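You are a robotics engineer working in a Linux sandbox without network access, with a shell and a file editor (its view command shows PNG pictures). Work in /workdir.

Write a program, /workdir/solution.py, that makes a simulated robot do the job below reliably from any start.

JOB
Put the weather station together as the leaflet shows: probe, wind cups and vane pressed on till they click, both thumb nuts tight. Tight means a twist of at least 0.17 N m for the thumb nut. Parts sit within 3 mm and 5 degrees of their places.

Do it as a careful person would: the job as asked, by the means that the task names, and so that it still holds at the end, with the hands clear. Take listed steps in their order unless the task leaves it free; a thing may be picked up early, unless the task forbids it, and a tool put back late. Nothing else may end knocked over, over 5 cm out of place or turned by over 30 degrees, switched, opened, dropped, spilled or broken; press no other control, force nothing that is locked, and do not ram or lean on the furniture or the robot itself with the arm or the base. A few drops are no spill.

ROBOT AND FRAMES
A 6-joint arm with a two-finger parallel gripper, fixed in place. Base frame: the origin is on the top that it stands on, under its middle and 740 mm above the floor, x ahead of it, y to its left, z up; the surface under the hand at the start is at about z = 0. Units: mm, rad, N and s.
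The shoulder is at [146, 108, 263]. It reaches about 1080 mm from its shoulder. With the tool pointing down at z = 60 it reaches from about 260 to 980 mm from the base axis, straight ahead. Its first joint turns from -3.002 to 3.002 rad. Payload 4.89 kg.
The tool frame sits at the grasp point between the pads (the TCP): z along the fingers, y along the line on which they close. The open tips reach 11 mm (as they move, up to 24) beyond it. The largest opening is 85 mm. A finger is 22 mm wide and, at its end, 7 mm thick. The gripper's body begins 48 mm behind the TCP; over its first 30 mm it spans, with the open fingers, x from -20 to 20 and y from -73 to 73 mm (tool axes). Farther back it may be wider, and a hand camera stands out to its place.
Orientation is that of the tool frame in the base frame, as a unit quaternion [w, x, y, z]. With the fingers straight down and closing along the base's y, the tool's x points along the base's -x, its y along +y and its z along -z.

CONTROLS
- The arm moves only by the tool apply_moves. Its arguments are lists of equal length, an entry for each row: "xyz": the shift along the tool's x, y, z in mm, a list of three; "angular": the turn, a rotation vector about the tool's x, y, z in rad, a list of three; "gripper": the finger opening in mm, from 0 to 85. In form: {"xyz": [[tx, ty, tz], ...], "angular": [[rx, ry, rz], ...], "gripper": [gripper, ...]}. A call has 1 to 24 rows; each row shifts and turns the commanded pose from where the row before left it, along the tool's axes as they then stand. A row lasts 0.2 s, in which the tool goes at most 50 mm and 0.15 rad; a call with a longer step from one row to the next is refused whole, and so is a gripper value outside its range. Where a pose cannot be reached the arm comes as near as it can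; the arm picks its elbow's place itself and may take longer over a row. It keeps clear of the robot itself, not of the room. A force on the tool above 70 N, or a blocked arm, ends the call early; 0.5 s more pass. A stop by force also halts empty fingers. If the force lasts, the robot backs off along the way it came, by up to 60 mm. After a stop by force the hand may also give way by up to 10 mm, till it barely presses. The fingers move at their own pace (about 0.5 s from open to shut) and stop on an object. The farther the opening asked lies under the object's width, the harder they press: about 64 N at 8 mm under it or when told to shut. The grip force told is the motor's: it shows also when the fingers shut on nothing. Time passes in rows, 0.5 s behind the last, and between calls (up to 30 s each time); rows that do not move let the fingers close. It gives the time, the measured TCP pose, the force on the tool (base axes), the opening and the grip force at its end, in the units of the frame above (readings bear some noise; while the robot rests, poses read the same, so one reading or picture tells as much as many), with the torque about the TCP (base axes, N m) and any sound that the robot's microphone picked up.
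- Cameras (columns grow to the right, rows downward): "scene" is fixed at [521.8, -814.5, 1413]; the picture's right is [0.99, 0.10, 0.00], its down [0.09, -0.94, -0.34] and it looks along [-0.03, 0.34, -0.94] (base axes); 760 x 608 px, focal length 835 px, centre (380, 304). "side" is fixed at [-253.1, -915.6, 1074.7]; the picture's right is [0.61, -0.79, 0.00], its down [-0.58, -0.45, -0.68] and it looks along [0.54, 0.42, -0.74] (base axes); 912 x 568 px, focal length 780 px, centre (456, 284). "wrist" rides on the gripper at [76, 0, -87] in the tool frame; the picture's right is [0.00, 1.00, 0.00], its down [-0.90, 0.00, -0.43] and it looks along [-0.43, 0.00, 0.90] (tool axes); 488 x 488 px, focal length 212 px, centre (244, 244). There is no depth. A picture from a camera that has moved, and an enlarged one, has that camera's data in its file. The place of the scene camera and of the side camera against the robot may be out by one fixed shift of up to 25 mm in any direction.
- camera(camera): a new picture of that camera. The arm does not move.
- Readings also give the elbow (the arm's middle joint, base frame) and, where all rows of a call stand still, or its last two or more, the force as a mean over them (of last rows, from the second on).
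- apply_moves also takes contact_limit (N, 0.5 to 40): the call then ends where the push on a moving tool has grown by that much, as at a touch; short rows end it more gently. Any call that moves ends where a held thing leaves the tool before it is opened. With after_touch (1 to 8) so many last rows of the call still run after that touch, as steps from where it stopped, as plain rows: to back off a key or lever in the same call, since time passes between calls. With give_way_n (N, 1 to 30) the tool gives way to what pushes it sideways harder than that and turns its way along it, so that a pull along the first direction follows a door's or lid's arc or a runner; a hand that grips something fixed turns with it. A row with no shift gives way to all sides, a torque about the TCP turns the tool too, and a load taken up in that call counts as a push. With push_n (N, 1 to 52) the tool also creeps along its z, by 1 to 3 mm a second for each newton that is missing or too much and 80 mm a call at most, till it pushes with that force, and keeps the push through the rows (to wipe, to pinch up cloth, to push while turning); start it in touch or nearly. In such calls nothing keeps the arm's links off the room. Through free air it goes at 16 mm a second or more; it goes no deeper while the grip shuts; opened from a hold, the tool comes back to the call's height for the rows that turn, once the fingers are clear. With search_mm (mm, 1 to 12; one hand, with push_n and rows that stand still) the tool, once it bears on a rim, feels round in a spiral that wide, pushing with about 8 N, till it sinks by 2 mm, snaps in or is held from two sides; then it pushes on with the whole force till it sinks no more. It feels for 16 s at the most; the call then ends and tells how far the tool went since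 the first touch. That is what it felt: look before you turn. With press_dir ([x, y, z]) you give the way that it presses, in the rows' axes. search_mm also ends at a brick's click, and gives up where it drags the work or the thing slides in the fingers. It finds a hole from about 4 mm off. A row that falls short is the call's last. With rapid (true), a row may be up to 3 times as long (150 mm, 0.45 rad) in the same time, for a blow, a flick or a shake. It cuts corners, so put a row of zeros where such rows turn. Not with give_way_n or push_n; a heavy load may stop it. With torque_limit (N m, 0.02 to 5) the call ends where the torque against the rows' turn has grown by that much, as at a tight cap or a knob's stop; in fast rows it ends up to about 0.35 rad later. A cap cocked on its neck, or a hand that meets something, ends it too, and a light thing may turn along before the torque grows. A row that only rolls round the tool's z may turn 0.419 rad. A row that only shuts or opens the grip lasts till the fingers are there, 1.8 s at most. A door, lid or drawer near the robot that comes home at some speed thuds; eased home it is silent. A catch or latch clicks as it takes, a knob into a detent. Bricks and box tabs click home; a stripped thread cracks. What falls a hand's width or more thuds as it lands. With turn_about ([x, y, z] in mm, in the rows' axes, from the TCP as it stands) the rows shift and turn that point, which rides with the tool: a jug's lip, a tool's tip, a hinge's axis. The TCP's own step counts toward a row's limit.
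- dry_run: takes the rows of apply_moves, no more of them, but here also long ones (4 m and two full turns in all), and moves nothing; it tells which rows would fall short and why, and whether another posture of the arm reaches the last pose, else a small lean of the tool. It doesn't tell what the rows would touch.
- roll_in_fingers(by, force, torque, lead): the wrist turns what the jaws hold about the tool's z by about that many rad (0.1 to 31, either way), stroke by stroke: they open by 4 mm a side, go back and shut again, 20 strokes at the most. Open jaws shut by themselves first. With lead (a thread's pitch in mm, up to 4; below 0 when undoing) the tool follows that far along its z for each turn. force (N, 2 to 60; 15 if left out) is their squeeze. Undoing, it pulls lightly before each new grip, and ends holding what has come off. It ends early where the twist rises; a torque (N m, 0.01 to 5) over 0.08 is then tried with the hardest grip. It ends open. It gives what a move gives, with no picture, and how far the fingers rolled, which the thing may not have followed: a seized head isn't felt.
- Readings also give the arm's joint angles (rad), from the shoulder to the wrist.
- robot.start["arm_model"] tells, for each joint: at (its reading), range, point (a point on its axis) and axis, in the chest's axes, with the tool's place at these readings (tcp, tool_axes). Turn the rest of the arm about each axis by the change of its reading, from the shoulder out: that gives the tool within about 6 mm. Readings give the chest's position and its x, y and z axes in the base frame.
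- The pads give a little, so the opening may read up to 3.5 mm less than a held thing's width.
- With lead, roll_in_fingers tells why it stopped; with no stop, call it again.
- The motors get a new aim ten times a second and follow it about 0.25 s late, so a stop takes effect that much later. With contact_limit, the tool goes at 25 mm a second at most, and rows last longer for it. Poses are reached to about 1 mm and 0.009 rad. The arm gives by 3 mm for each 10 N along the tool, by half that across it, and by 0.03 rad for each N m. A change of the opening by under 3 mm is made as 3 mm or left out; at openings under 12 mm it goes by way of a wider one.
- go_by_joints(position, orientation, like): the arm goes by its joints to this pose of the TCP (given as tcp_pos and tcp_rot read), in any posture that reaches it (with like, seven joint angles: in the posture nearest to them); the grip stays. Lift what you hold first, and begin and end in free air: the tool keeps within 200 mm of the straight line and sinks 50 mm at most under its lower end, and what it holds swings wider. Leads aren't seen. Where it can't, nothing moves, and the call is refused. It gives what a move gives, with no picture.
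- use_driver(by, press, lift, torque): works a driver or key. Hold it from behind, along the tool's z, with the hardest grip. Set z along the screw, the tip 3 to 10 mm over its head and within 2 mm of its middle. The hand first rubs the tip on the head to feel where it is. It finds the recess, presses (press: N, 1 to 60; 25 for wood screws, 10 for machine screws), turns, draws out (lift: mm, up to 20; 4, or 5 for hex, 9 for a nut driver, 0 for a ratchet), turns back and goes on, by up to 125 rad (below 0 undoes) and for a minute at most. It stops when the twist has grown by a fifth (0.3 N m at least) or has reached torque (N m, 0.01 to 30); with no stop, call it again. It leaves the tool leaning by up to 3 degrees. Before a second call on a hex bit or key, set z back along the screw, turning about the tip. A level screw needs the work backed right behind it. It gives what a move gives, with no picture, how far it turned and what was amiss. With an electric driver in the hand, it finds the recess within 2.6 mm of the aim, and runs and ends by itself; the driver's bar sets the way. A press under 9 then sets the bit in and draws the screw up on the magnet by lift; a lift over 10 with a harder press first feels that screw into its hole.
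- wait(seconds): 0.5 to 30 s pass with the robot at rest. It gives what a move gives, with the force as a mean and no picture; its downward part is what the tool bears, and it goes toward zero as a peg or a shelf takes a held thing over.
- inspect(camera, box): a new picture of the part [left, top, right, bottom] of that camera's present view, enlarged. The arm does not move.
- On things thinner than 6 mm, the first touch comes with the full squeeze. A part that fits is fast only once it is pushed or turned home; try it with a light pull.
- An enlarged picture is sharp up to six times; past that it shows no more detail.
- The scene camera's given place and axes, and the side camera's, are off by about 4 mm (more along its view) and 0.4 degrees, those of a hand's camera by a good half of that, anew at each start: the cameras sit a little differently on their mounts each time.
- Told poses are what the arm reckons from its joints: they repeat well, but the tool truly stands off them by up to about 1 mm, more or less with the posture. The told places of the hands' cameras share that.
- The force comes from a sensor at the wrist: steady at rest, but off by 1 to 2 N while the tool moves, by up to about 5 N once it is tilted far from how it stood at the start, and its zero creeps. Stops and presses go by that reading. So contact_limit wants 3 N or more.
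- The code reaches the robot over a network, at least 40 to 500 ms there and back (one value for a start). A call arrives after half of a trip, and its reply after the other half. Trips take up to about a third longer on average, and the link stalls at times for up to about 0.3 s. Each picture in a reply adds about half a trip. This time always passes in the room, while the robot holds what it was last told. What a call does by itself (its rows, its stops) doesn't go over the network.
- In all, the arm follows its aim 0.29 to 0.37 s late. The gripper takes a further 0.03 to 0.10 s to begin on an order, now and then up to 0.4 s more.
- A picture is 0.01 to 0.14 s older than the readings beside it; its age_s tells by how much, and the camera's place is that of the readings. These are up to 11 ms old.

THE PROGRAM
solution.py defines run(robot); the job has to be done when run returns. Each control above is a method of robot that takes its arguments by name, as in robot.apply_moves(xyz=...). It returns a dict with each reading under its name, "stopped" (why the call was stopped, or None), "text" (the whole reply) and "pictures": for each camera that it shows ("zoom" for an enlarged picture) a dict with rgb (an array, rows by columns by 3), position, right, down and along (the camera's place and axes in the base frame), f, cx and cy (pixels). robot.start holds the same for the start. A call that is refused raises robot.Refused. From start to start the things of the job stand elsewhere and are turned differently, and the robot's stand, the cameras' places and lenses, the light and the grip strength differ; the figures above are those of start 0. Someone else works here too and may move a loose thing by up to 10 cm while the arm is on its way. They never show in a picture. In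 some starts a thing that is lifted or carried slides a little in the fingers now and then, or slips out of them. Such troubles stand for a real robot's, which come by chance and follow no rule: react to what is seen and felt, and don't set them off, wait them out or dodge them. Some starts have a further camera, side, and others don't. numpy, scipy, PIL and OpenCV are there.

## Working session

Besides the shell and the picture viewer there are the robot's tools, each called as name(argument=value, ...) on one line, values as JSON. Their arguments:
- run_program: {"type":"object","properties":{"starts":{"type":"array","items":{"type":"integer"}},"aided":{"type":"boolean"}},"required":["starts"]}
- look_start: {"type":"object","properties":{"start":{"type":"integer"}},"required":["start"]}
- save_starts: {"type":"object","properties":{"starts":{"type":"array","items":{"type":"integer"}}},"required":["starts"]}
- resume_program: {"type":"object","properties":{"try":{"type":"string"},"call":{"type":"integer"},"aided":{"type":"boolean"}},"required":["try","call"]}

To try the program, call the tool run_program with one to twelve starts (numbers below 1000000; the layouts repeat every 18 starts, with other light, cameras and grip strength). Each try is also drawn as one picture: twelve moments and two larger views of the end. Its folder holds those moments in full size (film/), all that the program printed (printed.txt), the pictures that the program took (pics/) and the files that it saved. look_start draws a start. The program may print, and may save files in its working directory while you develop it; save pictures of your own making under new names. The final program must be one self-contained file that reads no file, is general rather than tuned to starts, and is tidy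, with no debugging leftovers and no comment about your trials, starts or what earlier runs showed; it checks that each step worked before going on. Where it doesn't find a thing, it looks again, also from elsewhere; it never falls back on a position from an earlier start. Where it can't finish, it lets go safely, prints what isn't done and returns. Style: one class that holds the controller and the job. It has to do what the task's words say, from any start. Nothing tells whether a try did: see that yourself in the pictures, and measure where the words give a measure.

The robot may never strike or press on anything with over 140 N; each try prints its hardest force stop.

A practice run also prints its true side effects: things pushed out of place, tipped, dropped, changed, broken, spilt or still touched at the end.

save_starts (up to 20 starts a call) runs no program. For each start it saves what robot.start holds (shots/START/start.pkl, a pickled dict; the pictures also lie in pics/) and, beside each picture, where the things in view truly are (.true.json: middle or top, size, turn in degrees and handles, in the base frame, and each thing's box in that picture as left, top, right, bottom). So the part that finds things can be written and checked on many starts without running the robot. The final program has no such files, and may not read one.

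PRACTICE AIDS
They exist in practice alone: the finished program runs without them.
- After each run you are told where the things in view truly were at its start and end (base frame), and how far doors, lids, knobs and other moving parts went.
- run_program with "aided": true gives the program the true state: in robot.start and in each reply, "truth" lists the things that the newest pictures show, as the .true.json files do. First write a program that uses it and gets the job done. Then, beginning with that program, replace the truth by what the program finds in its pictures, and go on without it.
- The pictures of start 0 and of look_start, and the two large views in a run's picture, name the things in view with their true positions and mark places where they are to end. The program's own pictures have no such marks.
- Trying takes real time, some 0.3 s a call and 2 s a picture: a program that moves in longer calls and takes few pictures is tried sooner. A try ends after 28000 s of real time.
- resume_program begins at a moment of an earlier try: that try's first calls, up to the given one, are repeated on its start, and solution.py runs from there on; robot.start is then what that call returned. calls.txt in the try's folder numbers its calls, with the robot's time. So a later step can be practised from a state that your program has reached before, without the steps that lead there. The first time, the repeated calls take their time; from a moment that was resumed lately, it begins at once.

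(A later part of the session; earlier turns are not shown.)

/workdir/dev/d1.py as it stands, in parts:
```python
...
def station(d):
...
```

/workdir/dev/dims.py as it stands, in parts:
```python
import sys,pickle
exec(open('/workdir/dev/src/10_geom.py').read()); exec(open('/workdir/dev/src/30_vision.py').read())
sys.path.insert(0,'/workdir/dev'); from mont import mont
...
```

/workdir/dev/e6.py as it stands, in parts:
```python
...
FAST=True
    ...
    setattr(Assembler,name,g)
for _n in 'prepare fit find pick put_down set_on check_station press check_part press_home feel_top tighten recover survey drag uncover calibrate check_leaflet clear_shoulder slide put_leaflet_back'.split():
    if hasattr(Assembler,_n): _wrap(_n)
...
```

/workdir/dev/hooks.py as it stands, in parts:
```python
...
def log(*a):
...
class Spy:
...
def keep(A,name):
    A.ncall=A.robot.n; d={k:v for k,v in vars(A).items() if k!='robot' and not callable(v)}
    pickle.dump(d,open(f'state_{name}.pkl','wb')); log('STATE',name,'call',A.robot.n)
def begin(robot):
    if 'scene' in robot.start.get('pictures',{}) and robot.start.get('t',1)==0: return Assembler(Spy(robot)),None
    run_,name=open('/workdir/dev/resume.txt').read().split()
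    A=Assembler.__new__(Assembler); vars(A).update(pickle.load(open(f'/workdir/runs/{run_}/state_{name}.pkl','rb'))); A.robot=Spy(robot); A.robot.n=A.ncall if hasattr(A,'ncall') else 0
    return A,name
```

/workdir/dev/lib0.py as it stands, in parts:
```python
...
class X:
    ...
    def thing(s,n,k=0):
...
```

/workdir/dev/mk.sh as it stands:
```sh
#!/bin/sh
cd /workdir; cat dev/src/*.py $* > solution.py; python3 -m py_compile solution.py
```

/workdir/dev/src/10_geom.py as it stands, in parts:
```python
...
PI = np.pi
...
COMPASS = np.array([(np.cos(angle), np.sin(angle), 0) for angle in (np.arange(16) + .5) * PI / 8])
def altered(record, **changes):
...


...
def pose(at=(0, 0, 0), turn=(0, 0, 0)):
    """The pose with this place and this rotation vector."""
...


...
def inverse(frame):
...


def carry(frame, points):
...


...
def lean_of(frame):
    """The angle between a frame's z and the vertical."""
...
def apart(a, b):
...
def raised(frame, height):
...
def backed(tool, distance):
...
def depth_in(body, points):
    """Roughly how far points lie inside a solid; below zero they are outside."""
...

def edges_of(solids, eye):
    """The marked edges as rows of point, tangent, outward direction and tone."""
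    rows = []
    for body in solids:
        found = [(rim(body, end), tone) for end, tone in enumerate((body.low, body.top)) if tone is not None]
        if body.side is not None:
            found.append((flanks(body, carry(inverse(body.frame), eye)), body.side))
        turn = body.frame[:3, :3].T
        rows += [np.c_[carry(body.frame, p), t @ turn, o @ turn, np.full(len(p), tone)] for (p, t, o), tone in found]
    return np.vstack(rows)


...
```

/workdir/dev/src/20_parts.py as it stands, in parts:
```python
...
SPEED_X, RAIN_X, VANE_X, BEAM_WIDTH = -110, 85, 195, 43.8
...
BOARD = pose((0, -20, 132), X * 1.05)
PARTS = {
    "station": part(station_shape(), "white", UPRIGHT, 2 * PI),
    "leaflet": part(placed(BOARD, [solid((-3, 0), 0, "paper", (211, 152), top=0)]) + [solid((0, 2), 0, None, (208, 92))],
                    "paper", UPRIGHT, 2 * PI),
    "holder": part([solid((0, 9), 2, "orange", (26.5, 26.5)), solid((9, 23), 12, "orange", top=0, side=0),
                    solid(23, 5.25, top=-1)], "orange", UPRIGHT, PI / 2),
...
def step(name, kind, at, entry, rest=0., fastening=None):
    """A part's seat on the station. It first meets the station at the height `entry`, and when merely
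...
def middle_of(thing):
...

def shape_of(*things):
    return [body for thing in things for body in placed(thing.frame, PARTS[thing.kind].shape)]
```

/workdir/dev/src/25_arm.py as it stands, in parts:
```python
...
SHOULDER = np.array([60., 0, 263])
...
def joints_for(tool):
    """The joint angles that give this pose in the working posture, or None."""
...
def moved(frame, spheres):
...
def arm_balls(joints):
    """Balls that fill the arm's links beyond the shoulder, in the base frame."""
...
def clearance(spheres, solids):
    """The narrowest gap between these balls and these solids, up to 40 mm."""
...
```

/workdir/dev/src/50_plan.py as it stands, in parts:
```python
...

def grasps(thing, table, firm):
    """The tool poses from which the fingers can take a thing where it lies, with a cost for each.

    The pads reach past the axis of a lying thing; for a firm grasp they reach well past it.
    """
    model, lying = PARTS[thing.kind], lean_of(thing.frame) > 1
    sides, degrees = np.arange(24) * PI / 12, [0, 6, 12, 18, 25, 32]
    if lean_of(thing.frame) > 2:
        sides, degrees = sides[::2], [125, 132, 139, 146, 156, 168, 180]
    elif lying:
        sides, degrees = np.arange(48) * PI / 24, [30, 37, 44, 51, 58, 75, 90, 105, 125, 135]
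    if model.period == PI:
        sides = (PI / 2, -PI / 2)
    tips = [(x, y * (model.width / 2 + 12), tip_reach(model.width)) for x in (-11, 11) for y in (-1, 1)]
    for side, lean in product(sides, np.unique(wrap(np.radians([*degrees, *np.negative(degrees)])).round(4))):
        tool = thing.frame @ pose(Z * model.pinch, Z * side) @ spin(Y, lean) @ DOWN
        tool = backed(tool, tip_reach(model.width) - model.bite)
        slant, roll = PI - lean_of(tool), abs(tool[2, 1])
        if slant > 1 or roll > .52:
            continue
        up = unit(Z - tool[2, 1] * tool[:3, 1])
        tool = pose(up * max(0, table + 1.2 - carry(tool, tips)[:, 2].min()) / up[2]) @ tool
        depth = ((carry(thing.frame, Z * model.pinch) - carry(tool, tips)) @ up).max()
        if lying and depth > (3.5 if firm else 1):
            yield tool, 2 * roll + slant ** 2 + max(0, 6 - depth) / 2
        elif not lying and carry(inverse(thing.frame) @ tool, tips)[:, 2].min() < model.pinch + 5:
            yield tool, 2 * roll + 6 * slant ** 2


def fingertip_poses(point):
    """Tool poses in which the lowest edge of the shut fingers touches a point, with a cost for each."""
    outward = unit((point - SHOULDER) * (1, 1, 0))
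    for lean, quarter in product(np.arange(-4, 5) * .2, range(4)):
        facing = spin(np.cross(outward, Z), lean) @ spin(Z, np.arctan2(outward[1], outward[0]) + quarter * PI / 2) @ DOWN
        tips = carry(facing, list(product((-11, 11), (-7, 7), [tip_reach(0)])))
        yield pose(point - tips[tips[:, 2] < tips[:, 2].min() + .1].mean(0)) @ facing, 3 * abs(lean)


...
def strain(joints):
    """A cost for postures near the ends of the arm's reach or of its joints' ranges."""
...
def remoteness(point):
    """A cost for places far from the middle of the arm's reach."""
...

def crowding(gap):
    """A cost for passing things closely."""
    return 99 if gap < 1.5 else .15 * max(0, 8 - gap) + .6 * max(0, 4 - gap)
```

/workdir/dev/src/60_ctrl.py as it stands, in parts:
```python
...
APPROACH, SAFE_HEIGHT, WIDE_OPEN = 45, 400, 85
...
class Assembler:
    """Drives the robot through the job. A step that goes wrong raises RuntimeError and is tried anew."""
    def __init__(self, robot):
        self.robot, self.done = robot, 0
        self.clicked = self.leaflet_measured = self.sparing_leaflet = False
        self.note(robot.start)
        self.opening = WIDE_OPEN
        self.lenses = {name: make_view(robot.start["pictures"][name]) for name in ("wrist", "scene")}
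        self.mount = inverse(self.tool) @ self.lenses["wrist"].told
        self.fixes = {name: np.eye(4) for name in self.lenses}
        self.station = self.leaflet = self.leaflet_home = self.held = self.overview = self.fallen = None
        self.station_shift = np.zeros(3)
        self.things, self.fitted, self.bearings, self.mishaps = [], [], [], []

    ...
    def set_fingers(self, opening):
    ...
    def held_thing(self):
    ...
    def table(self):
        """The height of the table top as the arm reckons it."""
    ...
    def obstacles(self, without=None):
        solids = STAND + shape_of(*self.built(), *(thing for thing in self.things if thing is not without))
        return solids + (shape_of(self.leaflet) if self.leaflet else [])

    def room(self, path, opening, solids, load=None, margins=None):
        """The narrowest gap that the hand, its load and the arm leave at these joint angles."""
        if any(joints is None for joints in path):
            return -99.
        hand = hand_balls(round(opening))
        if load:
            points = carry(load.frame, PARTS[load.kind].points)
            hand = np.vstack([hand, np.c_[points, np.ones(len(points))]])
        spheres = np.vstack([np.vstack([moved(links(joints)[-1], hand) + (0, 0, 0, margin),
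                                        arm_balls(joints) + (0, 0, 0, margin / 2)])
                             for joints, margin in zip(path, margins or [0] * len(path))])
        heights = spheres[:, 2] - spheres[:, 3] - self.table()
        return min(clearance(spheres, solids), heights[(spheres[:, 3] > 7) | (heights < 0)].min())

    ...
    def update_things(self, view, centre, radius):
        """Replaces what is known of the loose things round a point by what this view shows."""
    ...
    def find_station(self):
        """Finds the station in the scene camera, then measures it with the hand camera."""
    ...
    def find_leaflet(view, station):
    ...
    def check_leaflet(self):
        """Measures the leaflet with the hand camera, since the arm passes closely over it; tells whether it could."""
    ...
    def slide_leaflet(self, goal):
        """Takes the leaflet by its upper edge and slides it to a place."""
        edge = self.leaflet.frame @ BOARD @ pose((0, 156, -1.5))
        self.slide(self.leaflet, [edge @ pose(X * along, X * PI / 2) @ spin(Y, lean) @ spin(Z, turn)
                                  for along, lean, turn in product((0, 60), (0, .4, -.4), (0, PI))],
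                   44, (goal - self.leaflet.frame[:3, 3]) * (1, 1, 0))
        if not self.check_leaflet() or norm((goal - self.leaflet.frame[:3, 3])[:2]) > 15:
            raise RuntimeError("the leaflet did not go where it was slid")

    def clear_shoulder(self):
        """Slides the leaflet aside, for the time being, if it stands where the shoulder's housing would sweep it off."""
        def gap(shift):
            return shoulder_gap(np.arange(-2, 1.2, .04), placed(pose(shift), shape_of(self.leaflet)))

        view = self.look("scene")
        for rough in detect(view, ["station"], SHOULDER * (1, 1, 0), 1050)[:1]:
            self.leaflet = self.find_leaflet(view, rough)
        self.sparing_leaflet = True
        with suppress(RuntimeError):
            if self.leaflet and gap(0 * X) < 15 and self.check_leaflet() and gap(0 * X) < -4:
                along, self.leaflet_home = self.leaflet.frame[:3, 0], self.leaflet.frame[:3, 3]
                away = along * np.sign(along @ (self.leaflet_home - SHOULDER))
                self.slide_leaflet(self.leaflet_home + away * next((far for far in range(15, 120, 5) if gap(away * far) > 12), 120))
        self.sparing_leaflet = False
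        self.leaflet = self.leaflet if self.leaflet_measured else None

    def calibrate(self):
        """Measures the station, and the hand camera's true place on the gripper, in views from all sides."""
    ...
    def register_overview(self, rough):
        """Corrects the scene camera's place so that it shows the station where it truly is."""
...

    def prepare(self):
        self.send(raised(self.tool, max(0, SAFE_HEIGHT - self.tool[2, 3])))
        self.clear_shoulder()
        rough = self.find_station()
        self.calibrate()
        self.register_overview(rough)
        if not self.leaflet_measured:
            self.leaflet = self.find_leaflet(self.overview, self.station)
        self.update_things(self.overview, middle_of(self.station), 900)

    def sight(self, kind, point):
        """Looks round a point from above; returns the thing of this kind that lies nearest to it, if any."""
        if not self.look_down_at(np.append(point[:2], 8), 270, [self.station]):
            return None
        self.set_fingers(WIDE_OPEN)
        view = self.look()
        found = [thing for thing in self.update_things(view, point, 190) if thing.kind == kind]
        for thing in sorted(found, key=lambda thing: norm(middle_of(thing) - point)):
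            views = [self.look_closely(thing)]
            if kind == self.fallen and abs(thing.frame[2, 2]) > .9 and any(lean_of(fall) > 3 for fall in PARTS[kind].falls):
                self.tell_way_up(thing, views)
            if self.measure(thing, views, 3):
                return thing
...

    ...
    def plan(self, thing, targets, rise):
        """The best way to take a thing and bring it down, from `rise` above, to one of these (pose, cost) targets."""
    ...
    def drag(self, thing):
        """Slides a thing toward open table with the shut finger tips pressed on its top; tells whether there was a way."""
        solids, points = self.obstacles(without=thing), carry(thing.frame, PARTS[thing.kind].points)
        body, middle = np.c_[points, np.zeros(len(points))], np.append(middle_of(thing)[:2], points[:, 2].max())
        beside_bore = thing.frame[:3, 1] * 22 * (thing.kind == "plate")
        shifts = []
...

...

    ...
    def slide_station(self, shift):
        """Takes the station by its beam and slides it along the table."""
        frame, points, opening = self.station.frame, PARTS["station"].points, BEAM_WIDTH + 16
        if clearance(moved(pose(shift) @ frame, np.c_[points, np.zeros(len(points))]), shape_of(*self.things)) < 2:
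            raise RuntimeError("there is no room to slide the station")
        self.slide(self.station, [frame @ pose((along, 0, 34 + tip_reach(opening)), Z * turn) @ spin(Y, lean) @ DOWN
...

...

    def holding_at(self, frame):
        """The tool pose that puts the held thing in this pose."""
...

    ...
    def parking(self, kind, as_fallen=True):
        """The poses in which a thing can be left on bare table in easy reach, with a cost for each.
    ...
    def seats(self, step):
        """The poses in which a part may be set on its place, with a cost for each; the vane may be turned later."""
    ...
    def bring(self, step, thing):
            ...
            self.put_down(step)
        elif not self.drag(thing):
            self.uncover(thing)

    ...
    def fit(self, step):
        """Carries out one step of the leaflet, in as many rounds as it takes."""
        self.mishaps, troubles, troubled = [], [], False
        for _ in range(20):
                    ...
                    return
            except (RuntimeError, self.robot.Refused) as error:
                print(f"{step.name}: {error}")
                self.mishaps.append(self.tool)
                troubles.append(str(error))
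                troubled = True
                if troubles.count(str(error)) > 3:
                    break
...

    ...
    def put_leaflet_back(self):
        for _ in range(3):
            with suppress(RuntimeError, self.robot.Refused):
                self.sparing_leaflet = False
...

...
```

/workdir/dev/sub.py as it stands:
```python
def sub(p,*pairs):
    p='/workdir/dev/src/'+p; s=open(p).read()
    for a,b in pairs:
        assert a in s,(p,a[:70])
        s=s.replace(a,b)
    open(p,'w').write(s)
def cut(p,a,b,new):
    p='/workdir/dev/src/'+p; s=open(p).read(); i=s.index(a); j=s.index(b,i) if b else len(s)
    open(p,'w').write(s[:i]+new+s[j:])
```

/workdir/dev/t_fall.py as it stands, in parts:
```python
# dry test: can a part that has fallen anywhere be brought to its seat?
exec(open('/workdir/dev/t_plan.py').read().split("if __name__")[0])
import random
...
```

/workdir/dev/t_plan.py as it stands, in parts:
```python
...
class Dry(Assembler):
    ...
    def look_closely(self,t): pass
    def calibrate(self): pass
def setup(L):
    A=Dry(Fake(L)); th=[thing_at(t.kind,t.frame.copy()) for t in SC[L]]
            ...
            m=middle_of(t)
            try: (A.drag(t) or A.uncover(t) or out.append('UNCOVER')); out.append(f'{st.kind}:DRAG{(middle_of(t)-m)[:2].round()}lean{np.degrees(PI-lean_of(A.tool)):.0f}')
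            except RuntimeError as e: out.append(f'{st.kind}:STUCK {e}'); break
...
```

```bash
cd /workdir; python3 dev/sm.py 033 | sed -E 's/( h\.[0-9]+){18}/ MULTI/g' | cut -c1-600; sed -n '/>fit wind vane/,$p' runs/033_start136/log.txt | cut -c1-200 | head -30
```

```text
== 033_start121
 fin.97 SURVEY fin1 .61 CALIBRATE cal.76 reg.70 fin1 station [538.6 113.6 0.2] 45.07  t79
probe#25: .81 leaflet [307.4 338.7] 45.3 .97 .90 h1 L17 PUT_DOWN .97 .95 h.99 L53 | .89 h.95 h.29 .87 h.95 h.94 H [0.1 0.5 5.6] SNAP .78 seen [0.5 0.2 57. ] 93.1 t135
1#96: 1 .99 h.89 L0 | .92 h.73 h.17 H [0.3 -0.1 -0.5] .98 seen [0.2 0.2 56. ] 179.8 t43
2#123: .99 .99 h.96 L0 | .85 h.82 h.27 H [-0.5 0.4 -0.3] .99 seen [0.6 -0.2 72. ] -180.0 t43
3#150: 1 .95 h.88 L18 | .70 h.82 h.08 H [0.8 -0.4 -0.5] .99 seen [0.8 0. 88. ] 0.0 t50
lid#181: .95 .94 h.94 L0 | .83 h.88 h.23 H [0.1 0.3 0.1] .99 seen [-0.3 -0.2 104. ] -179.9 t50
1#211: .72 .83 h.79 L0 | THUD [stopped in row 6: the held thing left the tool; the commanded pose is ] RECOVER .68 .23 .74 .56 .74 .92 h.99 L0 | .83 h.94 h.63 H [0. -0.4 0. ] .91 seen [-0.1 -32.2 125.7] -90.0 t76
2#266: .47 .74 .74 .84 h.85 L0 | .75 h.83 h.35 H [0.2 -0.3 -0.1] .74 seen [-0.1 31.9 125.7] -0.0 t43
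funnel#298: .95 .98 h.99 L0 | .87 h.91 h.41 H [0.4 0.1 -0.2] .97 seen [85. -0.1 64. ] -90.0 t39
cups#326: .86 .79 h.80 L6 | .66 h.80 h.53 H [0.3 -0.7 1.6] .82 seen [-109.9 0.2 96.6] -0.2 fast False PRESS_HOME SNAP top 0.02 .79 seen [-110.2 -0.2 95. ] -0.2 t118
vane#378: .78 .79 h.78 L17 PUT_DOWN .93 .92 h.85 L54 | .63 h.78 h.40 H [0.3 -0. 1.9] .87 seen [195.2 0.2 96.6] -0.7 fast False PRESS_HOME SNAP top -0.17 .88 seen [195. 0.3 95. ] -0.7 t170
== 033_start125
 fin.85 SURVEY fin.78 .72 CALIBRATE cal.76 reg.75 fin.91 station [550.4 121.6 0.4] 49.81  t76
probe#25: .90 leaflet [348.9 407.3] 49.7 .90 .92 h.98 L40 | .73 h.97 h.46 SNAP H [-0.4 -0.7 1.5] .57 seen [0.5 -0.3 62. ] 90.0 fast False PRESS_HOME top 0.39 top 0.39 .41 seen [-1.2 -1. 57. ] 90.0 t113
1#93: .98 1 h.98 L0 | .88 h.85 h.30 H [0.5 -0.8 -0.3] .99 seen [0.1 -0.9 56. ] 0.1 t43
2#122: .98 .93 h.98 L0 | .82 h.83 h.24 H [-0.1 0. -0. ] .99 seen [-0.4 -0.5 72. ] -179.8 t46
3#155: 1 .95 h.98 L25 | .88 h.89 h.11 H [-0.2 0.5 -0.2] .94 seen [-0.5 -0.8 88. ] -179.8 t51
lid#189: .97 DRAG .86 .99 .92 h.92 L0 | .85 h.85 h.34 H [-0.2 0.2 -0.1] .99 seen [0.2 -0.3 104. ] -179.9 t64
1#227: .65 .93 h.90 L0 | .69 h.83 h.37 H [-0.3 0.2 0.7] .85 seen [0.1 -32. 125.7] -150.0 t41
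2#259: .74 .94 h.97 L0 | .71 h.89 h.38 H [-0.5 0.2 0.5] .89 seen [0.2 32.2 125.7] -120.0 t37
funnel#291: .96 .96 h.89 L0 | .85 h.90 h.38 H [0.1 -1. 0.1] .99 seen [85.1 -0.5 64. ] -0.0 t35
cups#319: .74 .83 h.86 L18 | .64 h.84 h.16 H [0.1 0.4 1.7] .76 seen [-110.2 -0.4 96.6] -120.1 fast False PRESS_HOME SNAP top -0.04 .77 seen [-110.1 -0.2 95. ] -120.1 t117
vane#370: .84 .77 h.82 L8 | .75 h.84 h.15 H [-0.1 -0.7 1.1] .79 seen [195.2 -0.7 96.6] 149.1 fast False .72 h.66 L0 | .64 h.63 h.23 H [0.2 -0.2 1.9] SNAP .83 seen [195.1 0.4 95. ] -0.3 t114
== 033_start135
 fin.90 .65 leaflet [276.8 300.7] 57.1 .57 leaflet [309.1 358.1] 56.8 SURVEY .68 CALIBRATE cal.77 reg.67 station [480.7 48.8 0.1] 44.04  t99
probe#37: SURVEY .30 .16 [no loose probe is to be seen') tcp [764. 544. 188.] F [-0.3 -0.2 -0.1]] RECOVER .77 .39 DRAG UNCOVER CALIBRATE cal.73 .96 .97 h.92 L53 | .87 h.92 h.25 .87 h.93 h.92 H [0. 0.2 5.9] SNAP .78 seen [0.3 -0.2 57. ] 90.0 t245
1#152: 1 .90 h.96 L0 | .89 h.81 h.26 H [-0.4 -0. 0. ] .99 seen [0.3 0.4 56. ] -179.8 t39
2#176: 1 .91 h.85 L0 | .81 h.81 h.21 H [0.2 0.6 -0.1] 1 seen [-0.1 0.7 72. ] -0.1 t50
3#205: .96 DRAG .08 [the plate is no longer where it was') tcp [214. -76. 67.] F [ 0.7 -0.9] RECOVER .79 .97 DRAG 1 .87 .88 h1 L32 | .68 h.83 h.63 H [-0.2 -0.1 0.3] .94 seen [-0.2 0.2 88. ] 0.3 t97
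lid#261: .99 .84 h.91 L0 | .86 h.86 h.24 H [0.1 -0.3 -0. ] 1 seen [-0. -0.3 104. ] 179.6 t54
1#293: .79 .95 h.99 L0 | .82 h.99 h.29 H [0. -0.1 -0.3] .83 seen [-0. -31.8 125.7] -90.0 t39
2#321: .92 .93 h.83 L0 | .84 h.85 h.77 H [0.1 -0.3 0. ] .84 seen [-0.3 32.1 125.7] -0.0 t47
funnel#352: .97 .99 h.98 L0 | .82 h.98 h.60 H [0.3 -0.2 0.3] .99 seen [85. -0.4 64. ] -0.0 t33
cups#376: .85 .90 h.84 L6 | .63 h.74 h.59 H [-0.2 0.2 1.8] .79 seen [-109.8 0.7 96.6] -0.0 fast False PRESS_HOME SNAP top -0.17 .79 seen [-110.2 0.3 95. ] -0.1 t124
vane#434: .86 .85 h.87 L54 | .71 h.89 h.68 H [0.2 -0.2 1.2] .81 seen [195. -0.2 96.6] -0.8 fast False PRESS_HOME SNAP top -0.35 .82 seen [195. -0.4 95. ] -0.8 t133 .97 leaflet [314. 358.7] 56.5 .80 leaflet [275.8 302.7] 56.4
== 033_start136
 fin.91 SURVEY fin.90 .52 CALIBRATE cal.59 reg.74 fin.90 station [568.4 130.2 0.5] 45.13  t80
probe#25: .93 leaflet [284.9 355.7] 55.3 .78 .88 h.99 L21 PUT_DOWN .73 .75 h.66 L40 | .71 h.75 h.43 H [-0. 0.2 2. ] SNAP .38 seen [-1.4 0.7 57. ] -90.0 t108
1#82: .98 .98 h.97 L0 | .77 h.83 h.19 H [0.4 0.3 0.2] .97 seen [0.1 0.1 56. ] 0.0 t46
2#111: .90 .97 h.95 L0 | .79 h.79 h.75 H [0. 0.3 -0.1] .98 seen [0.1 -0.1 72. ] 0.0 t43
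3#138: .86 .99 h.98 L0 | .83 h.75 h.15 H [0.2 0.4 0. ] .90 seen [-0.2 -0.7 88. ] 179.8 t53
lid#171: .91 .92 h.91 L0 | .77 h.81 h.45 H [0.1 -0.4 -0.7] .91 seen [-0.2 -0.3 104. ] -0.1 t53
1#204: .66 .83 h.90 L0 | .70 h.66 h.30 H [-0.1 0.1 -0.6] .67 seen [-0.3 -32. 125.7] 0.0 t37
2#231: .66 .94 h1 L0 | .62 h.98 h.36 H [0.6 -0.6 -0.8] .77 seen [-0.1 31.9 125.7] -120.0 t43
funnel#260: .98 .96 h.95 L0 | .70 h.75 h.17 H [0.4 -0.2 -0.1] .96 seen [84.7 -0.2 64. ] -120.0 t38
cups#289: .79 .75 h.82 L0 | .59 h.76 h.35 H [0. 0.4 1.3] SNAP .66 seen [-109.7 -0.3 95. ] 0.2 t62
vane#327: .65 DRAG UNCOVER [the fingers cannot get at the vane') tcp [824. 557. 185.] F [-0.9 -0.6] RECOVER .66 .66 DRAG UNCOVER [the fingers cannot get at the vane') tcp [809. 544. 180.] F [-0.6 -0.3] RECOVER .57 .62 DRAG UNCOVER [the fingers cannot get at the vane') tcp [805. 524. 176.] F [-0.7 0.2 ] RECOVER .58 .70 DRAG UNCOVER [the fingers cannot get at the vane') tcp [863. 488. 183.] F [-0.5 0.6 ]
>fit wind vane #327
>find vane #327
  fit76 measure 0.65 [-2.15 -0.92 -0.03] [-0.036 -0.029  0.013] 
  at [880. 548.  14.] r 986.0
>drag vane #331
>uncover vane #332
!uncover RuntimeError('the fingers cannot get at the vane') tcp [824. 557. 185.] F [-0.9 -0.6 -0.1]
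>recover wind vane #332
  fit77 measure 0.66 [1.51 0.49 0.  ] [-0.     0.    -0.001] 
>find vane #338
  fit78 measure 0.66 [-1.12  0.24 -0.03] [-0.037 -0.026  0.015] 
  at [880. 548.  14.] r 986.0
>drag vane #342
>uncover vane #343
!uncover RuntimeError('the fingers cannot get at the vane') tcp [809. 544. 180.] F [-0.6 -0.3 -0.3]
>recover wind vane #343
  fit79 measure 0.57 [1.31 1.04 0.  ] [-0.     0.     0.002] 
>find vane #349
  fit80 measure 0.62 [-1.51  1.35  0.01] [-0.019 -0.018 -0.012] 
  at [880. 547.  14.] r 986.0
>drag vane #353
>uncover vane #354
!uncover RuntimeError('the fingers cannot get at the vane') tcp [805. 524. 176.] F [-0.7  0.2 -0.2]
>recover wind vane #354
  fit81 measure 0.58 [ 0.64 -0.07  0.  ] [-0.  0. -0.] 
>find vane #360
  fit82 measure 0.70 [-1.05  0.29 -0.01] [-0.021 -0.015  0.018] 
  at [880. 547.  14.] r 986.0
>drag vane #365
>uncover vane #366
```

```bash
cd /workdir; cat > /tmp/q.py <<'E'
import sys; sys.argv=['x','[]']
exec(open('/workdir/dev/t_plan.py').read())
d=pickle.load(open('/workdir/runs/033_start136/state_s9.pkl','rb'))
A=setup(10); tv=[t for t in A.things if t.kind=='vane'][0]
vars(A).update(d)
print([(t.kind,middle_of(t).round()) for t in A.things]); print(tv.frame.round(2), carry(tv.frame,Z*43))
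t=[t for t in A.things if t.kind=='vane'][0]; print(t.frame.round(2)); t.frame=tv.frame
solids=A.obstacles(without=t); beside=solids+shape_of(t)
src=open('/workdir/dev/src/50_plan.py').read()
g=src[src.index('def grasps'):src.index('def fingertip')]
exec(g.replace('[30, 37, 44, 51, 58, 75, 90, 105, 125, 135]','list(range(30,151,5))'))
out=[]
for tool,c in grasps(t,A.table(),False):
    path=[joints_for(backed(tool,x)) for x in (0,15,30,45)]
    if any(p is None for p in path): continue
    rel=inverse(t.frame)@tool
    arm=clearance(np.vstack([arm_balls(j) for j in path]),solids)
    out.append((round(A.room(path,32,beside),1),round(arm,1),round(c,2),round(strain(path[0]),2),np.degrees(PI-lean_of(tool)).round(),np.degrees(np.arcsin(tool[2,1])).round(),np.degrees(np.arccos(-rel[2,2])).round(),path[0].round(2)))
for o in sorted(out,key=lambda o:-o[0])[:25]: print(*o)
E
python3 /tmp/q.py
```

```text
[('holder', array([363.,  -8.,  12.])), ('vane', array([882., 547.,  14.])), ('wheel', array([720., 202.,  26.]))]
[[ 5.4000e-01 -3.0000e-02 -8.4000e-01  9.0004e+02]
 [-8.3000e-01 -1.9000e-01 -5.2000e-01  5.5912e+02]
 [-1.4000e-01  9.8000e-01 -1.3000e-01  1.6800e+01]
 [ 0.0000e+00  0.0000e+00  0.0000e+00  1.0000e+00]] [863.75864268 536.696134    11.34498094]
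[[ 5.4000e-01 -3.0000e-02 -8.4000e-01  9.0296e+02]
 [-8.3000e-01 -1.9000e-01 -5.2000e-01  5.6004e+02]
 [-1.4000e-01  9.8000e-01 -1.3000e-01  1.7330e+01]
 [ 0.0000e+00  0.0000e+00  0.0000e+00  1.0000e+00]]
1.6 1.6 2.16 0.0 36.0 16.0 65.0 [ 0.35  1.26  0.89  2.67  1.22 -0.06]
0.4 0.4 2.07 0.0 31.0 16.0 70.0 [ 0.35  1.27  0.8   2.51  1.22 -0.09]
-0.4 -0.4 0.62 0.0 33.0 8.0 65.0 [ 0.39  1.26  0.89  2.69  1.35 -0.08]
-1.6 -1.6 0.53 0.0 28.0 8.0 70.0 [ 0.39  1.27  0.81  2.53  1.36 -0.1 ]
-2.0 -2.0 2.0 0.0 27.0 16.0 75.0 [ 0.36  1.3   0.7   2.34  1.23 -0.12]
-2.4 -2.4 0.35 0.0 32.0 1.0 65.0 [ 0.43  1.26  0.88  2.7   1.49 -0.1 ]
-3.2 -3.2 2.27 0.0 40.0 16.0 60.0 [ 0.35  1.26  0.95  2.83  1.21 -0.03]
-3.6 -3.6 0.67 0.0 38.0 -7.0 60.0 [ 0.46  1.27  0.93  2.86  1.62 -0.13]
-3.7 -3.7 0.26 0.0 27.0 1.0 70.0 [ 0.43  1.27  0.8   2.55  1.5  -0.1 ]
-3.7 -3.7 0.56 0.0 33.0 -7.0 65.0 [ 0.47  1.27  0.87  2.71  1.63 -0.12]
-4.2 -4.2 0.46 0.0 24.0 8.0 75.0 [ 0.4   1.29  0.71  2.37  1.37 -0.11]
-4.3 -4.3 0.73 0.0 38.0 8.0 60.0 [ 0.39  1.26  0.95  2.84  1.35 -0.06]
-4.8 -4.8 0.45 0.0 37.0 1.0 60.0 [ 0.43  1.26  0.94  2.85  1.48 -0.1 ]
-5.0 -5.0 0.47 0.0 28.0 -7.0 70.0 [ 0.47  1.28  0.79  2.55  1.64 -0.12]
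-6.0 -6.0 1.94 0.0 23.0 16.0 80.0 [ 0.36  1.35  0.56  2.15  1.25 -0.14]
-6.0 -6.0 1.94 0.95 23.0 -16.0 80.0 [0.36 1.35 0.56 2.15 1.25 3.  ]
-6.4 -6.4 0.18 0.0 22.0 1.0 75.0 [ 0.43  1.3   0.7   2.38  1.51 -0.11]
-6.9 -6.9 1.89 0.0 40.0 -14.0 60.0 [ 0.5   1.29  0.9   2.86  1.75 -0.17]
-6.9 -6.9 1.89 0.9 40.0 14.0 60.0 [0.5  1.29 0.9  2.86 1.75 2.97]
-7.5 -7.5 1.79 0.0 35.0 -14.0 65.0 [ 0.5   1.29  0.84  2.71  1.77 -0.15]
-7.5 -7.5 1.79 0.94 35.0 14.0 65.0 [0.5  1.29 0.84 2.71 1.77 2.99]
-7.7 -7.7 2.01 0.0 44.0 -14.0 55.0 [ 0.5   1.29  0.95  3.    1.73 -0.19]
-7.7 -7.7 2.01 0.86 44.0 14.0 55.0 [0.5  1.29 0.95 3.   1.73 2.95]
-7.8 -7.8 0.4 0.0 23.0 -7.0 75.0 [ 0.47  1.31  0.68  2.39  1.65 -0.11]
-8.4 -8.4 0.4 0.0 19.0 8.0 80.0 [ 0.4   1.34  0.57  2.18  1.38 -0.13]
```

```bash
cd /workdir; cat >> /tmp/q.py <<'E'
j=sorted(out,key=lambda o:-o[0])[0][-1]
B=arm_balls(j)
for k,b in enumerate(solids):
    gp=-depth_in(b,B[:,:3])-B[:,3]
    if gp.min()<15: print(k,b.colour,b.middle.round(),gp.min().round(1),gp.argmin(),B[gp.argmin()].round())
points=carry(t.frame,PARTS['vane'].points); middle=np.append(middle_of(t)[:2],points[:,2].max()); print(middle)
body=np.c_[points,np.zeros(len(points))]
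for shift in np.vstack([COMPASS * 70, COMPASS * 130]):
    gaps = [clearance(moved(pose(shift * share), body), solids) for share in np.linspace(0, 1, 7)]
    best=(-99,)
    for tool,c in fingertip_poses(middle):
        path=[joints_for(pose(shift * share) @ tool) for share in np.linspace(0, 1, 7)]
        r=A.room(path,0,solids)
        if r>best[0]: best=(round(r,1),c,max(map(strain,path)))
    if best[0]>-99: print(shift.round(),round(remoteness(middle + shift) - gaps[-1] / 40,2),round(min(gaps)),best)
E
python3 /tmp/q.py | tail -32
```

```text
-7.7 -7.7 2.01 0.86 44.0 14.0 55.0 [0.5  1.29 0.95 3.   1.73 2.95]
-7.8 -7.8 0.4 0.0 23.0 -7.0 75.0 [ 0.47  1.31  0.68  2.39  1.65 -0.11]
-8.4 -8.4 0.4 0.0 19.0 8.0 80.0 [ 0.4   1.34  0.57  2.18  1.38 -0.13]
96 paper [300. 345. 131.] 1.9 2 [129. 172. 303.  56.]
[878.78052125 546.34082365  31.47359257]
[69. 14.  0.] 3.49 40 (np.float64(-17.4), np.float64(2.4000000000000004), np.float64(0.08441736555381325))
[58. 39.  0.] 3.54 40 (np.float64(-20.8), np.float64(2.4000000000000004), np.float64(0.2175787722091287))
[39. 58.  0.] 3.49 40 (np.float64(-23.5), np.float64(2.4000000000000004), np.float64(0.11408983209504157))
[14. 69.  0.] 3.35 40 (np.float64(-22.3), np.float64(2.4000000000000004), np.float64(0.11408983209504157))
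[-14.  69.   0.] 3.13 40 (np.float64(-15.6), np.float64(2.4000000000000004), np.float64(0.09143824636074119))
[-39.  58.   0.] 2.87 40 (np.float64(-5.8), np.float64(1.8000000000000003), np.float64(0.09091455517949325))
[-58.  39.   0.] 2.6 40 (np.float64(-2.6), np.float64(1.8000000000000003), np.float64(0.09000289453739418))
[-69.  14.   0.] 2.36 40 (np.float64(-2.6), np.float64(1.8000000000000003), np.float64(0.08784664734017023))
[-69. -14.   0.] 2.2 40 (np.float64(-2.6), np.float64(1.8000000000000003), np.float64(0.08476595454120538))
[-58. -39.   0.] 2.14 40 (np.float64(-2.6), np.float64(1.8000000000000003), np.float64(0.08273645167293399))
[-39. -58.   0.] 2.2 40 (np.float64(-2.6), np.float64(1.8000000000000003), np.float64(0.08273645167293399))
[-14. -69.   0.] 2.36 40 (np.float64(-2.6), np.float64(1.8000000000000003), np.float64(0.08273645167293399))
[ 14. -69.   0.] 2.6 40 (np.float64(-2.6), np.float64(1.8000000000000003), np.float64(0.08273645167293399))
[ 39. -58.   0.] 2.87 40 (np.float64(-2.6), np.float64(1.8000000000000003), np.float64(0.08273645167293399))
[ 58. -39.   0.] 3.13 40 (np.float64(-6.5), np.float64(1.8000000000000003), np.float64(0.12405297079279878))
[ 69. -14.   0.] 3.35 40 (np.float64(-11.8), np.float64(2.4000000000000004), np.float64(0.000920374196899973))
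[-25. 128.   0.] 3.41 40 (np.float64(-33.2), np.float64(2.4000000000000004), np.float64(0.11408983209504157))
[-72. 108.   0.] 2.93 40 (np.float64(-10.4), np.float64(1.8000000000000003), np.float64(0.11606223784310536))
[-108.   72.    0.] 2.42 40 (np.float64(-2.6), np.float64(1.8000000000000003), np.float64(0.09687371147867584))
[-128.   25.    0.] 1.97 40 (np.float64(-2.6), np.float64(1.8000000000000003), np.float64(0.09291509139337514))
[-128.  -25.    0.] 1.66 40 (np.float64(-2.6), np.float64(1.8000000000000003), np.float64(0.08682903103652805))
[-108.  -72.    0.] 1.54 40 (np.float64(-2.6), np.float64(1.8000000000000003), np.float64(0.08273645167293399))
[ -72. -108.    0.] 1.66 40 (np.float64(-2.6), np.float64(1.8000000000000003), np.float64(0.08273645167293399))
[ -25. -128.    0.] 1.97 40 (np.float64(-2.6), np.float64(1.8000000000000003), np.float64(0.08273645167293399))
[  25. -128.    0.] 2.42 40 (np.float64(-2.6), np.float64(1.8000000000000003), np.float64(0.08273645167293399))
[  72. -108.    0.] 2.93 40 (np.float64(-2.6), np.float64(1.8000000000000003), np.float64(0.08273645167293399))
[108. -72.   0.] 3.41 40 (np.float64(-8.1), np.float64(1.8000000000000003), np.float64(0.6727557737831321))
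```

```bash
cd /workdir; python3 - <<'E'
exec(open('/workdir/dev/sub.py').read())
sub('10_geom.py',('''def edges_of(solids, eye):''','''def grown(solids, margin):
    return [altered(body, z=body.z + (-margin, margin), r=body.r + margin, size=body.size + 2 * margin) for body in solids]


def edges_of(solids, eye):'''))
sub('60_ctrl.py',
('''        return solids + (shape_of(self.leaflet) if self.leaflet else [])
''','''        return solids + (grown(shape_of(self.leaflet), 3) if self.leaflet else [])
'''),
('''        edge = self.leaflet.frame @ BOARD @ pose((0, 156, -1.5))
''','''        if self.leaflet_home is None:
            self.leaflet_home = self.leaflet.frame[:3, 3]
        edge = self.leaflet.frame @ BOARD @ pose((0, 156, -1.5))
'''),
('''                along, self.leaflet_home = self.leaflet.frame[:3, 0], self.leaflet.frame[:3, 3]
                away = along * np.sign(along @ (self.leaflet_home - SHOULDER))
                self.slide_leaflet(self.leaflet_home + away * next((far for far in range(15, 120, 5) if gap(away * far) > 12), 120))
''','''                far = next((far for far in range(15, 120, 5) if gap(aside(self.leaflet) * far) > 12), 120)
                self.slide_leaflet(self.leaflet.frame[:3, 3] + aside(self.leaflet) * far)
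'''),
('''    def holding_at(self, frame):''','''    def make_way(self, step, thing):
        """Slides the leaflet aside, for the time being, if it keeps the arm from a thing; tells whether it did."""
        known = self.leaflet
        for far in (50, 90) if known else ():
            self.leaflet = shifted = altered(known, frame=pose(aside(known) * far) @ known.frame)
            helps = self.plan(thing, self.seats(step), step.rise) or self.plan(thing, self.parking(thing.kind), 0)
            self.leaflet = known
            if helps and clearance(dots(self.station, *self.things), shape_of(shifted)) > 5:
                self.slide_leaflet(shifted.frame[:3, 3])
                return True
        return False

    def holding_at(self, frame):'''),
('''        elif not self.drag(thing):
''','''        elif not (self.make_way(step, thing) or self.drag(thing)):
'''),
('''        frame, points, opening = self.station.frame, PARTS["station"].points, BEAM_WIDTH + 16
        if clearance(moved(pose(shift) @ frame, np.c_[points, np.zeros(len(points))]), shape_of(*self.things)) < 2:
''','''        frame, opening = self.station.frame, BEAM_WIDTH + 16
        if clearance(moved(pose(shift), dots(self.station)), shape_of(*self.things)) < 2:
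'''),
('''        solids, points = self.obstacles(without=thing), carry(thing.frame, PARTS[thing.kind].points)
        body, middle = np.c_[points, np.zeros(len(points))], np.append(middle_of(thing)[:2], points[:, 2].max())
''','''        solids, body = self.obstacles(without=thing), dots(thing)
        middle = np.append(middle_of(thing)[:2], body[:, 2].max())
'''),
('''            points = carry(load.frame, PARTS[load.kind].points)
            hand = np.vstack([hand, np.c_[points, np.ones(len(points))]])
''','''            hand = np.vstack([hand, dots(load) + (0, 0, 0, 1)])
'''))
sub('20_parts.py',('''def shape_of(*things):''','''def dots(*things):
    """Points all over these things, as balls of no size."""
    points = np.vstack([carry(thing.frame, PARTS[thing.kind].points) for thing in things])
    return np.c_[points, np.zeros(len(points))]


def shape_of(*things):'''))
sub('50_plan.py',('''def crowding(gap):''','''def aside(leaflet):
    """The way along the leaflet that leads away from the robot."""
    return leaflet.frame[:3, 0] * np.sign(leaflet.frame[:3, 0] @ (leaflet.frame[:3, 3] - SHOULDER))


def crowding(gap):'''))
s=open('dev/t_plan.py').read()
s=s.replace("try: (A.drag(t) or","try: ((A.make_way(st,t) and not out.append('WAY')) or A.drag(t) or").replace("    def calibrate(self): pass","    def calibrate(self): pass\n    def check_leaflet(self): self.leaflet_measured=True; return True")
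open('dev/t_plan.py','w').write(s)
s=open('dev/e6.py').read().replace("put_leaflet_back'","put_leaflet_back make_way'"); open('dev/e6.py','w').write(s)
E
grep -n "climb" dev/src/50_plan.py | head -2; timeout 280 python3 dev/t_plan.py "range(9)" > /tmp/a.txt & timeout 280 python3 dev/t_plan.py "range(9,18)"; wait; cat /tmp/a.txt
```

```text
69:        climb = np.diff([carry(tool @ load.frame, PARTS[load.kind].points)[:, 2].min() for tool in (start, goal)])[0]
70:        for beside in sorted((pose(way * 130) @ goal for way in COMPASS), key=lambda tool: apart(tool, start))[:6 * (climb > 50)]:
9 10s probe:oblique UNCOVER probe:DRAG[0. 0.]lean0 probe:53/37v plate:DRAG[128. -25.]lean34 wheel:12/12 vane:53/44v
10 6s probe:PARK WAY vane:DRAG[0. 0.]lean30 vane:42/58^
11 8s probe:53/37v plate:12/12 wheel:12/12 vane:42/58v
12 7s probe:53/37v plate:32/32 vane:54/44v
13 6s probe:PARK plate:18/18 vane:PARK
14 7s probe:53/37v vane:PARK
15 7s probe:53/37v lid:DRAG[-25. 128.]lean11 vane:54/44v
16 9s probe:PARK plate:12/12 plate:12/12 wheel:12/12 vane:39/58v
17 8s probe:40/51v plate:25/25 lid:DRAG[  72. -108.]lean11 wheel:12/12 vane:7/90^
0 8s probe:53/37v plate:12/12 vane:42/58v
1 7s probe:39/51^ vane:54/44v
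2 7s probe:53/37v plate:DRAG[108. -72.]lean23 lid:12/12 vane:11/90^
3 9s probe:PARK plate:18/18 vane:40/58v
4 9s probe:53/37v plate:12/12 wheel:12/12 vane:48/51v
5 6s probe:PARK vane:PARK
6 8s probe:53/37v plate:DRAG[ 25. 128.]lean11 lid:18/18 nut:25/25 vane:54/44v
7 9s probe:40/51v plate:12/12 wheel:12/12 vane:22/75^
8 7s probe:53/37v vane:22/75^
```

```bash
cd /workdir; for f in runs/*/log.txt; do grep -H -B7 'held thing left the tool' $f | grep -E '  at |#[0-9]+ t.*held thing left|>set_on|>check_station|>put_down|>pick' | cut -c1-150 | sed 's/runs.//; s/.log.txt//' ; done | head -80
```

```text
024_start69-  at [ 213. -882.    8.] r 895.0
024_start69->pick lid  #167
024_start69:  #177 t354.5 apply_moves {} z[213.8, -882.2, 68.6] F[0.3, -0.1, 0.1] T[0.02, 0.06, -0.03] w46.7 stop=stopped in row 1: the h
025_start77-  at [330. -79.  14.] r 282.0
025_start77->pick vane  #349
025_start77->put_down wind vane #363
025_start77:  #365 t625.2 apply_moves {} z[53.0, -788.3, 56.5] F[-0.7, -0.4, 0.1] T[0.09, -0.09, 0.05] w15.3 stop=stopped in row 14: the 
027_start92-  at [465. -98.   8.] r 417.0
027_start92->pick plate  #97
027_start92->set_on louver plate 2  #109
027_start92->check_station louver plate 2  #109
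027_start92:  #110 t214.9 apply_moves {} z[619.0, -3.7, 142.8] F[-0.4, -0.3, -0.6] T[0.03, -0.07, -0.01] w46.8 stop=stopped in row 7: the
027_start92-  at [585. 382.   8.] r 649.0
027_start92->pick plate  #147
027_start92->set_on louver plate 2  #160
027_start92->check_station louver plate 2  #160
027_start92:  #161 t310.1 apply_moves {} z[618.8, 318.5, 145.7] F[-0.4, -0.5, -0.1] T[0.06, -0.05, -0.02] w46.8 stop=stopped in row 8: th
031_start112-  at [ 243. -151.    9.] r 238.0
031_start112->pick plate  #154
031_start112->set_on louver plate 3  #164
031_start112->check_station louver plate 3  #164
031_start112:  #165 t378.6 apply_moves {} z[510.8, -90.2, 179.0] F[-0.4, -1.0, -0.5] T[0.13, -0.04, -0.06] w47.2 stop=stopped in row 15: 
033_start121-  at [742. 118.   7.] r 692.0
033_start121->pick nut  #215
033_start121->set_on thumb nut 1  #225
033_start121->check_station thumb nut 1  #225
033_start121:  #226 t416.6 apply_moves {} z[625.2, 75.0, 168.6] F[-0.1, 0.7, -0.7] T[-0.11, 0.01, -0.02] w18.0 stop=stopped in row 6: the
```

```bash
cd /workdir; python3 - <<'E'
exec(open('/workdir/dev/sub.py').read())
cut('60_ctrl.py','    def prepare(self):','    def sight(','''    def take_stock(self):
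        """Measures the station and the cameras, and notes the loose things; tells whether it could."""
        try:
            rough = self.find_station()
            self.calibrate()
        except self.troubles as error:
            print(f"station: {error}")
            return False
        self.register_overview(rough)
        if not self.leaflet_measured:
            self.leaflet = self.find_leaflet(self.overview, self.station)
        self.update_things(self.overview, middle_of(self.station), 900)
        return True

    def prepare(self):
        self.send(raised(self.tool, max(0, SAFE_HEIGHT - self.tool[2, 3])))
        self.clear_shoulder()
        if not any(self.take_stock() for _ in range(3)):
            raise RuntimeError("the station could not be measured")

''')
p='dev/src/60_ctrl.py'; s=open(p).read()
s=s.replace('except (RuntimeError, self.robot.Refused)','except self.troubles').replace('suppress(RuntimeError, self.robot.Refused)','suppress(*self.troubles)').replace('with suppress(RuntimeError):','with suppress(*self.troubles):')
s=s.replace('''        self.robot, self.done = robot, 0
''','''        self.robot, self.done = robot, 0
        self.troubles = (RuntimeError, ValueError, robot.Refused)
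''')
s=s.replace('''        self.mishaps, troubles, troubled = [], [], False''','''        self.mishaps, errors, troubled = [], [], False''').replace('troubles.append(str(error))','errors.append(str(error))').replace('if troubles.count(','if errors.count(')
open(p,'w').write(s)
s=open('dev/hooks.py').read()
s=s.replace("if k!='robot' and not callable(v)}","if k not in('robot','troubles') and not callable(v)}").replace("A.robot=Spy(robot); A.robot.n=","A.robot=Spy(robot); A.troubles=(RuntimeError,ValueError,robot.Refused); A.robot.n=")
open('dev/hooks.py','w').write(s)
open('dev/drop.py','w').write('''

# dev: lets the held thing fall at a random moment of its first carry
DROPS=lambda A,rng: rng.random()<.55
_send=Assembler.send; _travel=Assembler.travel; _D={}
def travel(self,goal):
    if self.held and self.done not in _D and apart(self.tool,goal)>100:
        rng=np.random.default_rng(int(abs(self.station.frame[0,3])*1000)+self.done); _D[self.done]=DROPS(self,rng)
        if _D[self.done]: self._drop=rng.random()
    return _travel(self,goal)
def send(self,*poses,**o):
    u=getattr(self,'_drop',None)
    if u is None or len(poses)<4: return _send(self,*poses,**o)
    self._drop=None
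    d=np.cumsum([apart(a,b) for a,b in zip((self.tool,)+poses,poses)]); k=int(np.searchsorted(d,u*d[-1]))
    _send(self,*poses[:k+1]); was=self.opening
    log('DROP',self.held.kind,'u',round(u,2),'at',carry(inverse(self.station.frame),middle_of(self.held_thing())).round())
    self.set_fingers(min(85,PARTS[self.held.kind].width+14)); self.set_fingers(was)
    raise RuntimeError('DROPPED')
Assembler.travel=travel; Assembler.send=send
''')
E
grep -n "troubles" dev/src/60_ctrl.py; cat dev/sm.py
dev/mk.sh dev/hooks.py dev/drop.py dev/e6.py
```

```text
15:        self.troubles = (RuntimeError, ValueError, robot.Refused)
289:        with suppress(*self.troubles):
330:        except self.troubles as error:
840:            except self.troubles as error:
858:            with suppress(*self.troubles):
872:        except self.troubles as error:
874:        with suppress(*self.troubles):
# summary of logs: python3 dev/sm.py RUN
import sys,glob,re
for d in sorted(glob.glob(f'/workdir/runs/{int(sys.argv[1]):03d}_start*')):
    if len(sys.argv)>2 and d.split('start')[-1] not in sys.argv[2:]: continue
    print('==',d.split('/')[-1]); line=''
    for l in open(d+'/log.txt'):
        w=l.split()
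        if not w: continue
        if w[0]=='>fit': print(line); line=w[-2][:6]+w[-1]+':'
        elif w[0][:3]=='fit' and len(w)>2: line+=' '+{'refit':'h','measure':''}.get(w[1],w[1][:3])+w[2].lstrip('0').replace('1.00','1')
        elif w[0] in('>put_down','>uncover','>drag','>recover','>survey','>press_home','>tighten','>calibrate'): line+=' '+w[0][1:].upper()
        elif w[0]=='>set_on': line+=' |'
        elif w[0][0]=='!' and w[0] not in('!fit',):
            m='['+re.sub(r'RuntimeError\(.','',' '.join(w[1:]))[:70]+']'
            if not line.endswith(m): line+=' '+m
        elif w[0] in('height','top','seen','station','real') or (w[0]=='leaflet' and ' '.join(w)[:30] not in globals().setdefault('S',set())):
            if w[0]=='leaflet': S.add(' '.join(w)[:30])
            line+=' '+re.sub(r'\[ ','[',' '.join(w)).split('[(')[0].replace(' fast True','').replace('height','H').replace('real ','t')
        elif w[0]=='width': line+=f' L{w[-1][:-2]}'
        elif 'heard' in l: line+=' '+re.search(r"'heard': '([^']*)",l).group(1).upper()
        elif w[0].startswith('Traceback') or 'Error' in w[0]: line+=' CRASH '+l.strip()[:100]
    print(line)
```

```bash
cd /workdir; sed -i "s/        elif w\[0\]=='width'/        elif w[0]=='DROP': line+='\\\\n   *'+' '.join(w)\n        elif w[0]=='width'/; s/'>calibrate')/'>calibrate','>make_way')/" dev/sm.py; python3 dev/sm.py 033 136 | tail -1 | cut -c1-100
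```

```text
vane#327: .65 DRAG UNCOVER [the fingers cannot get at the vane') tcp [824. 557. 185.] F [-0.9 -0.6] 
```

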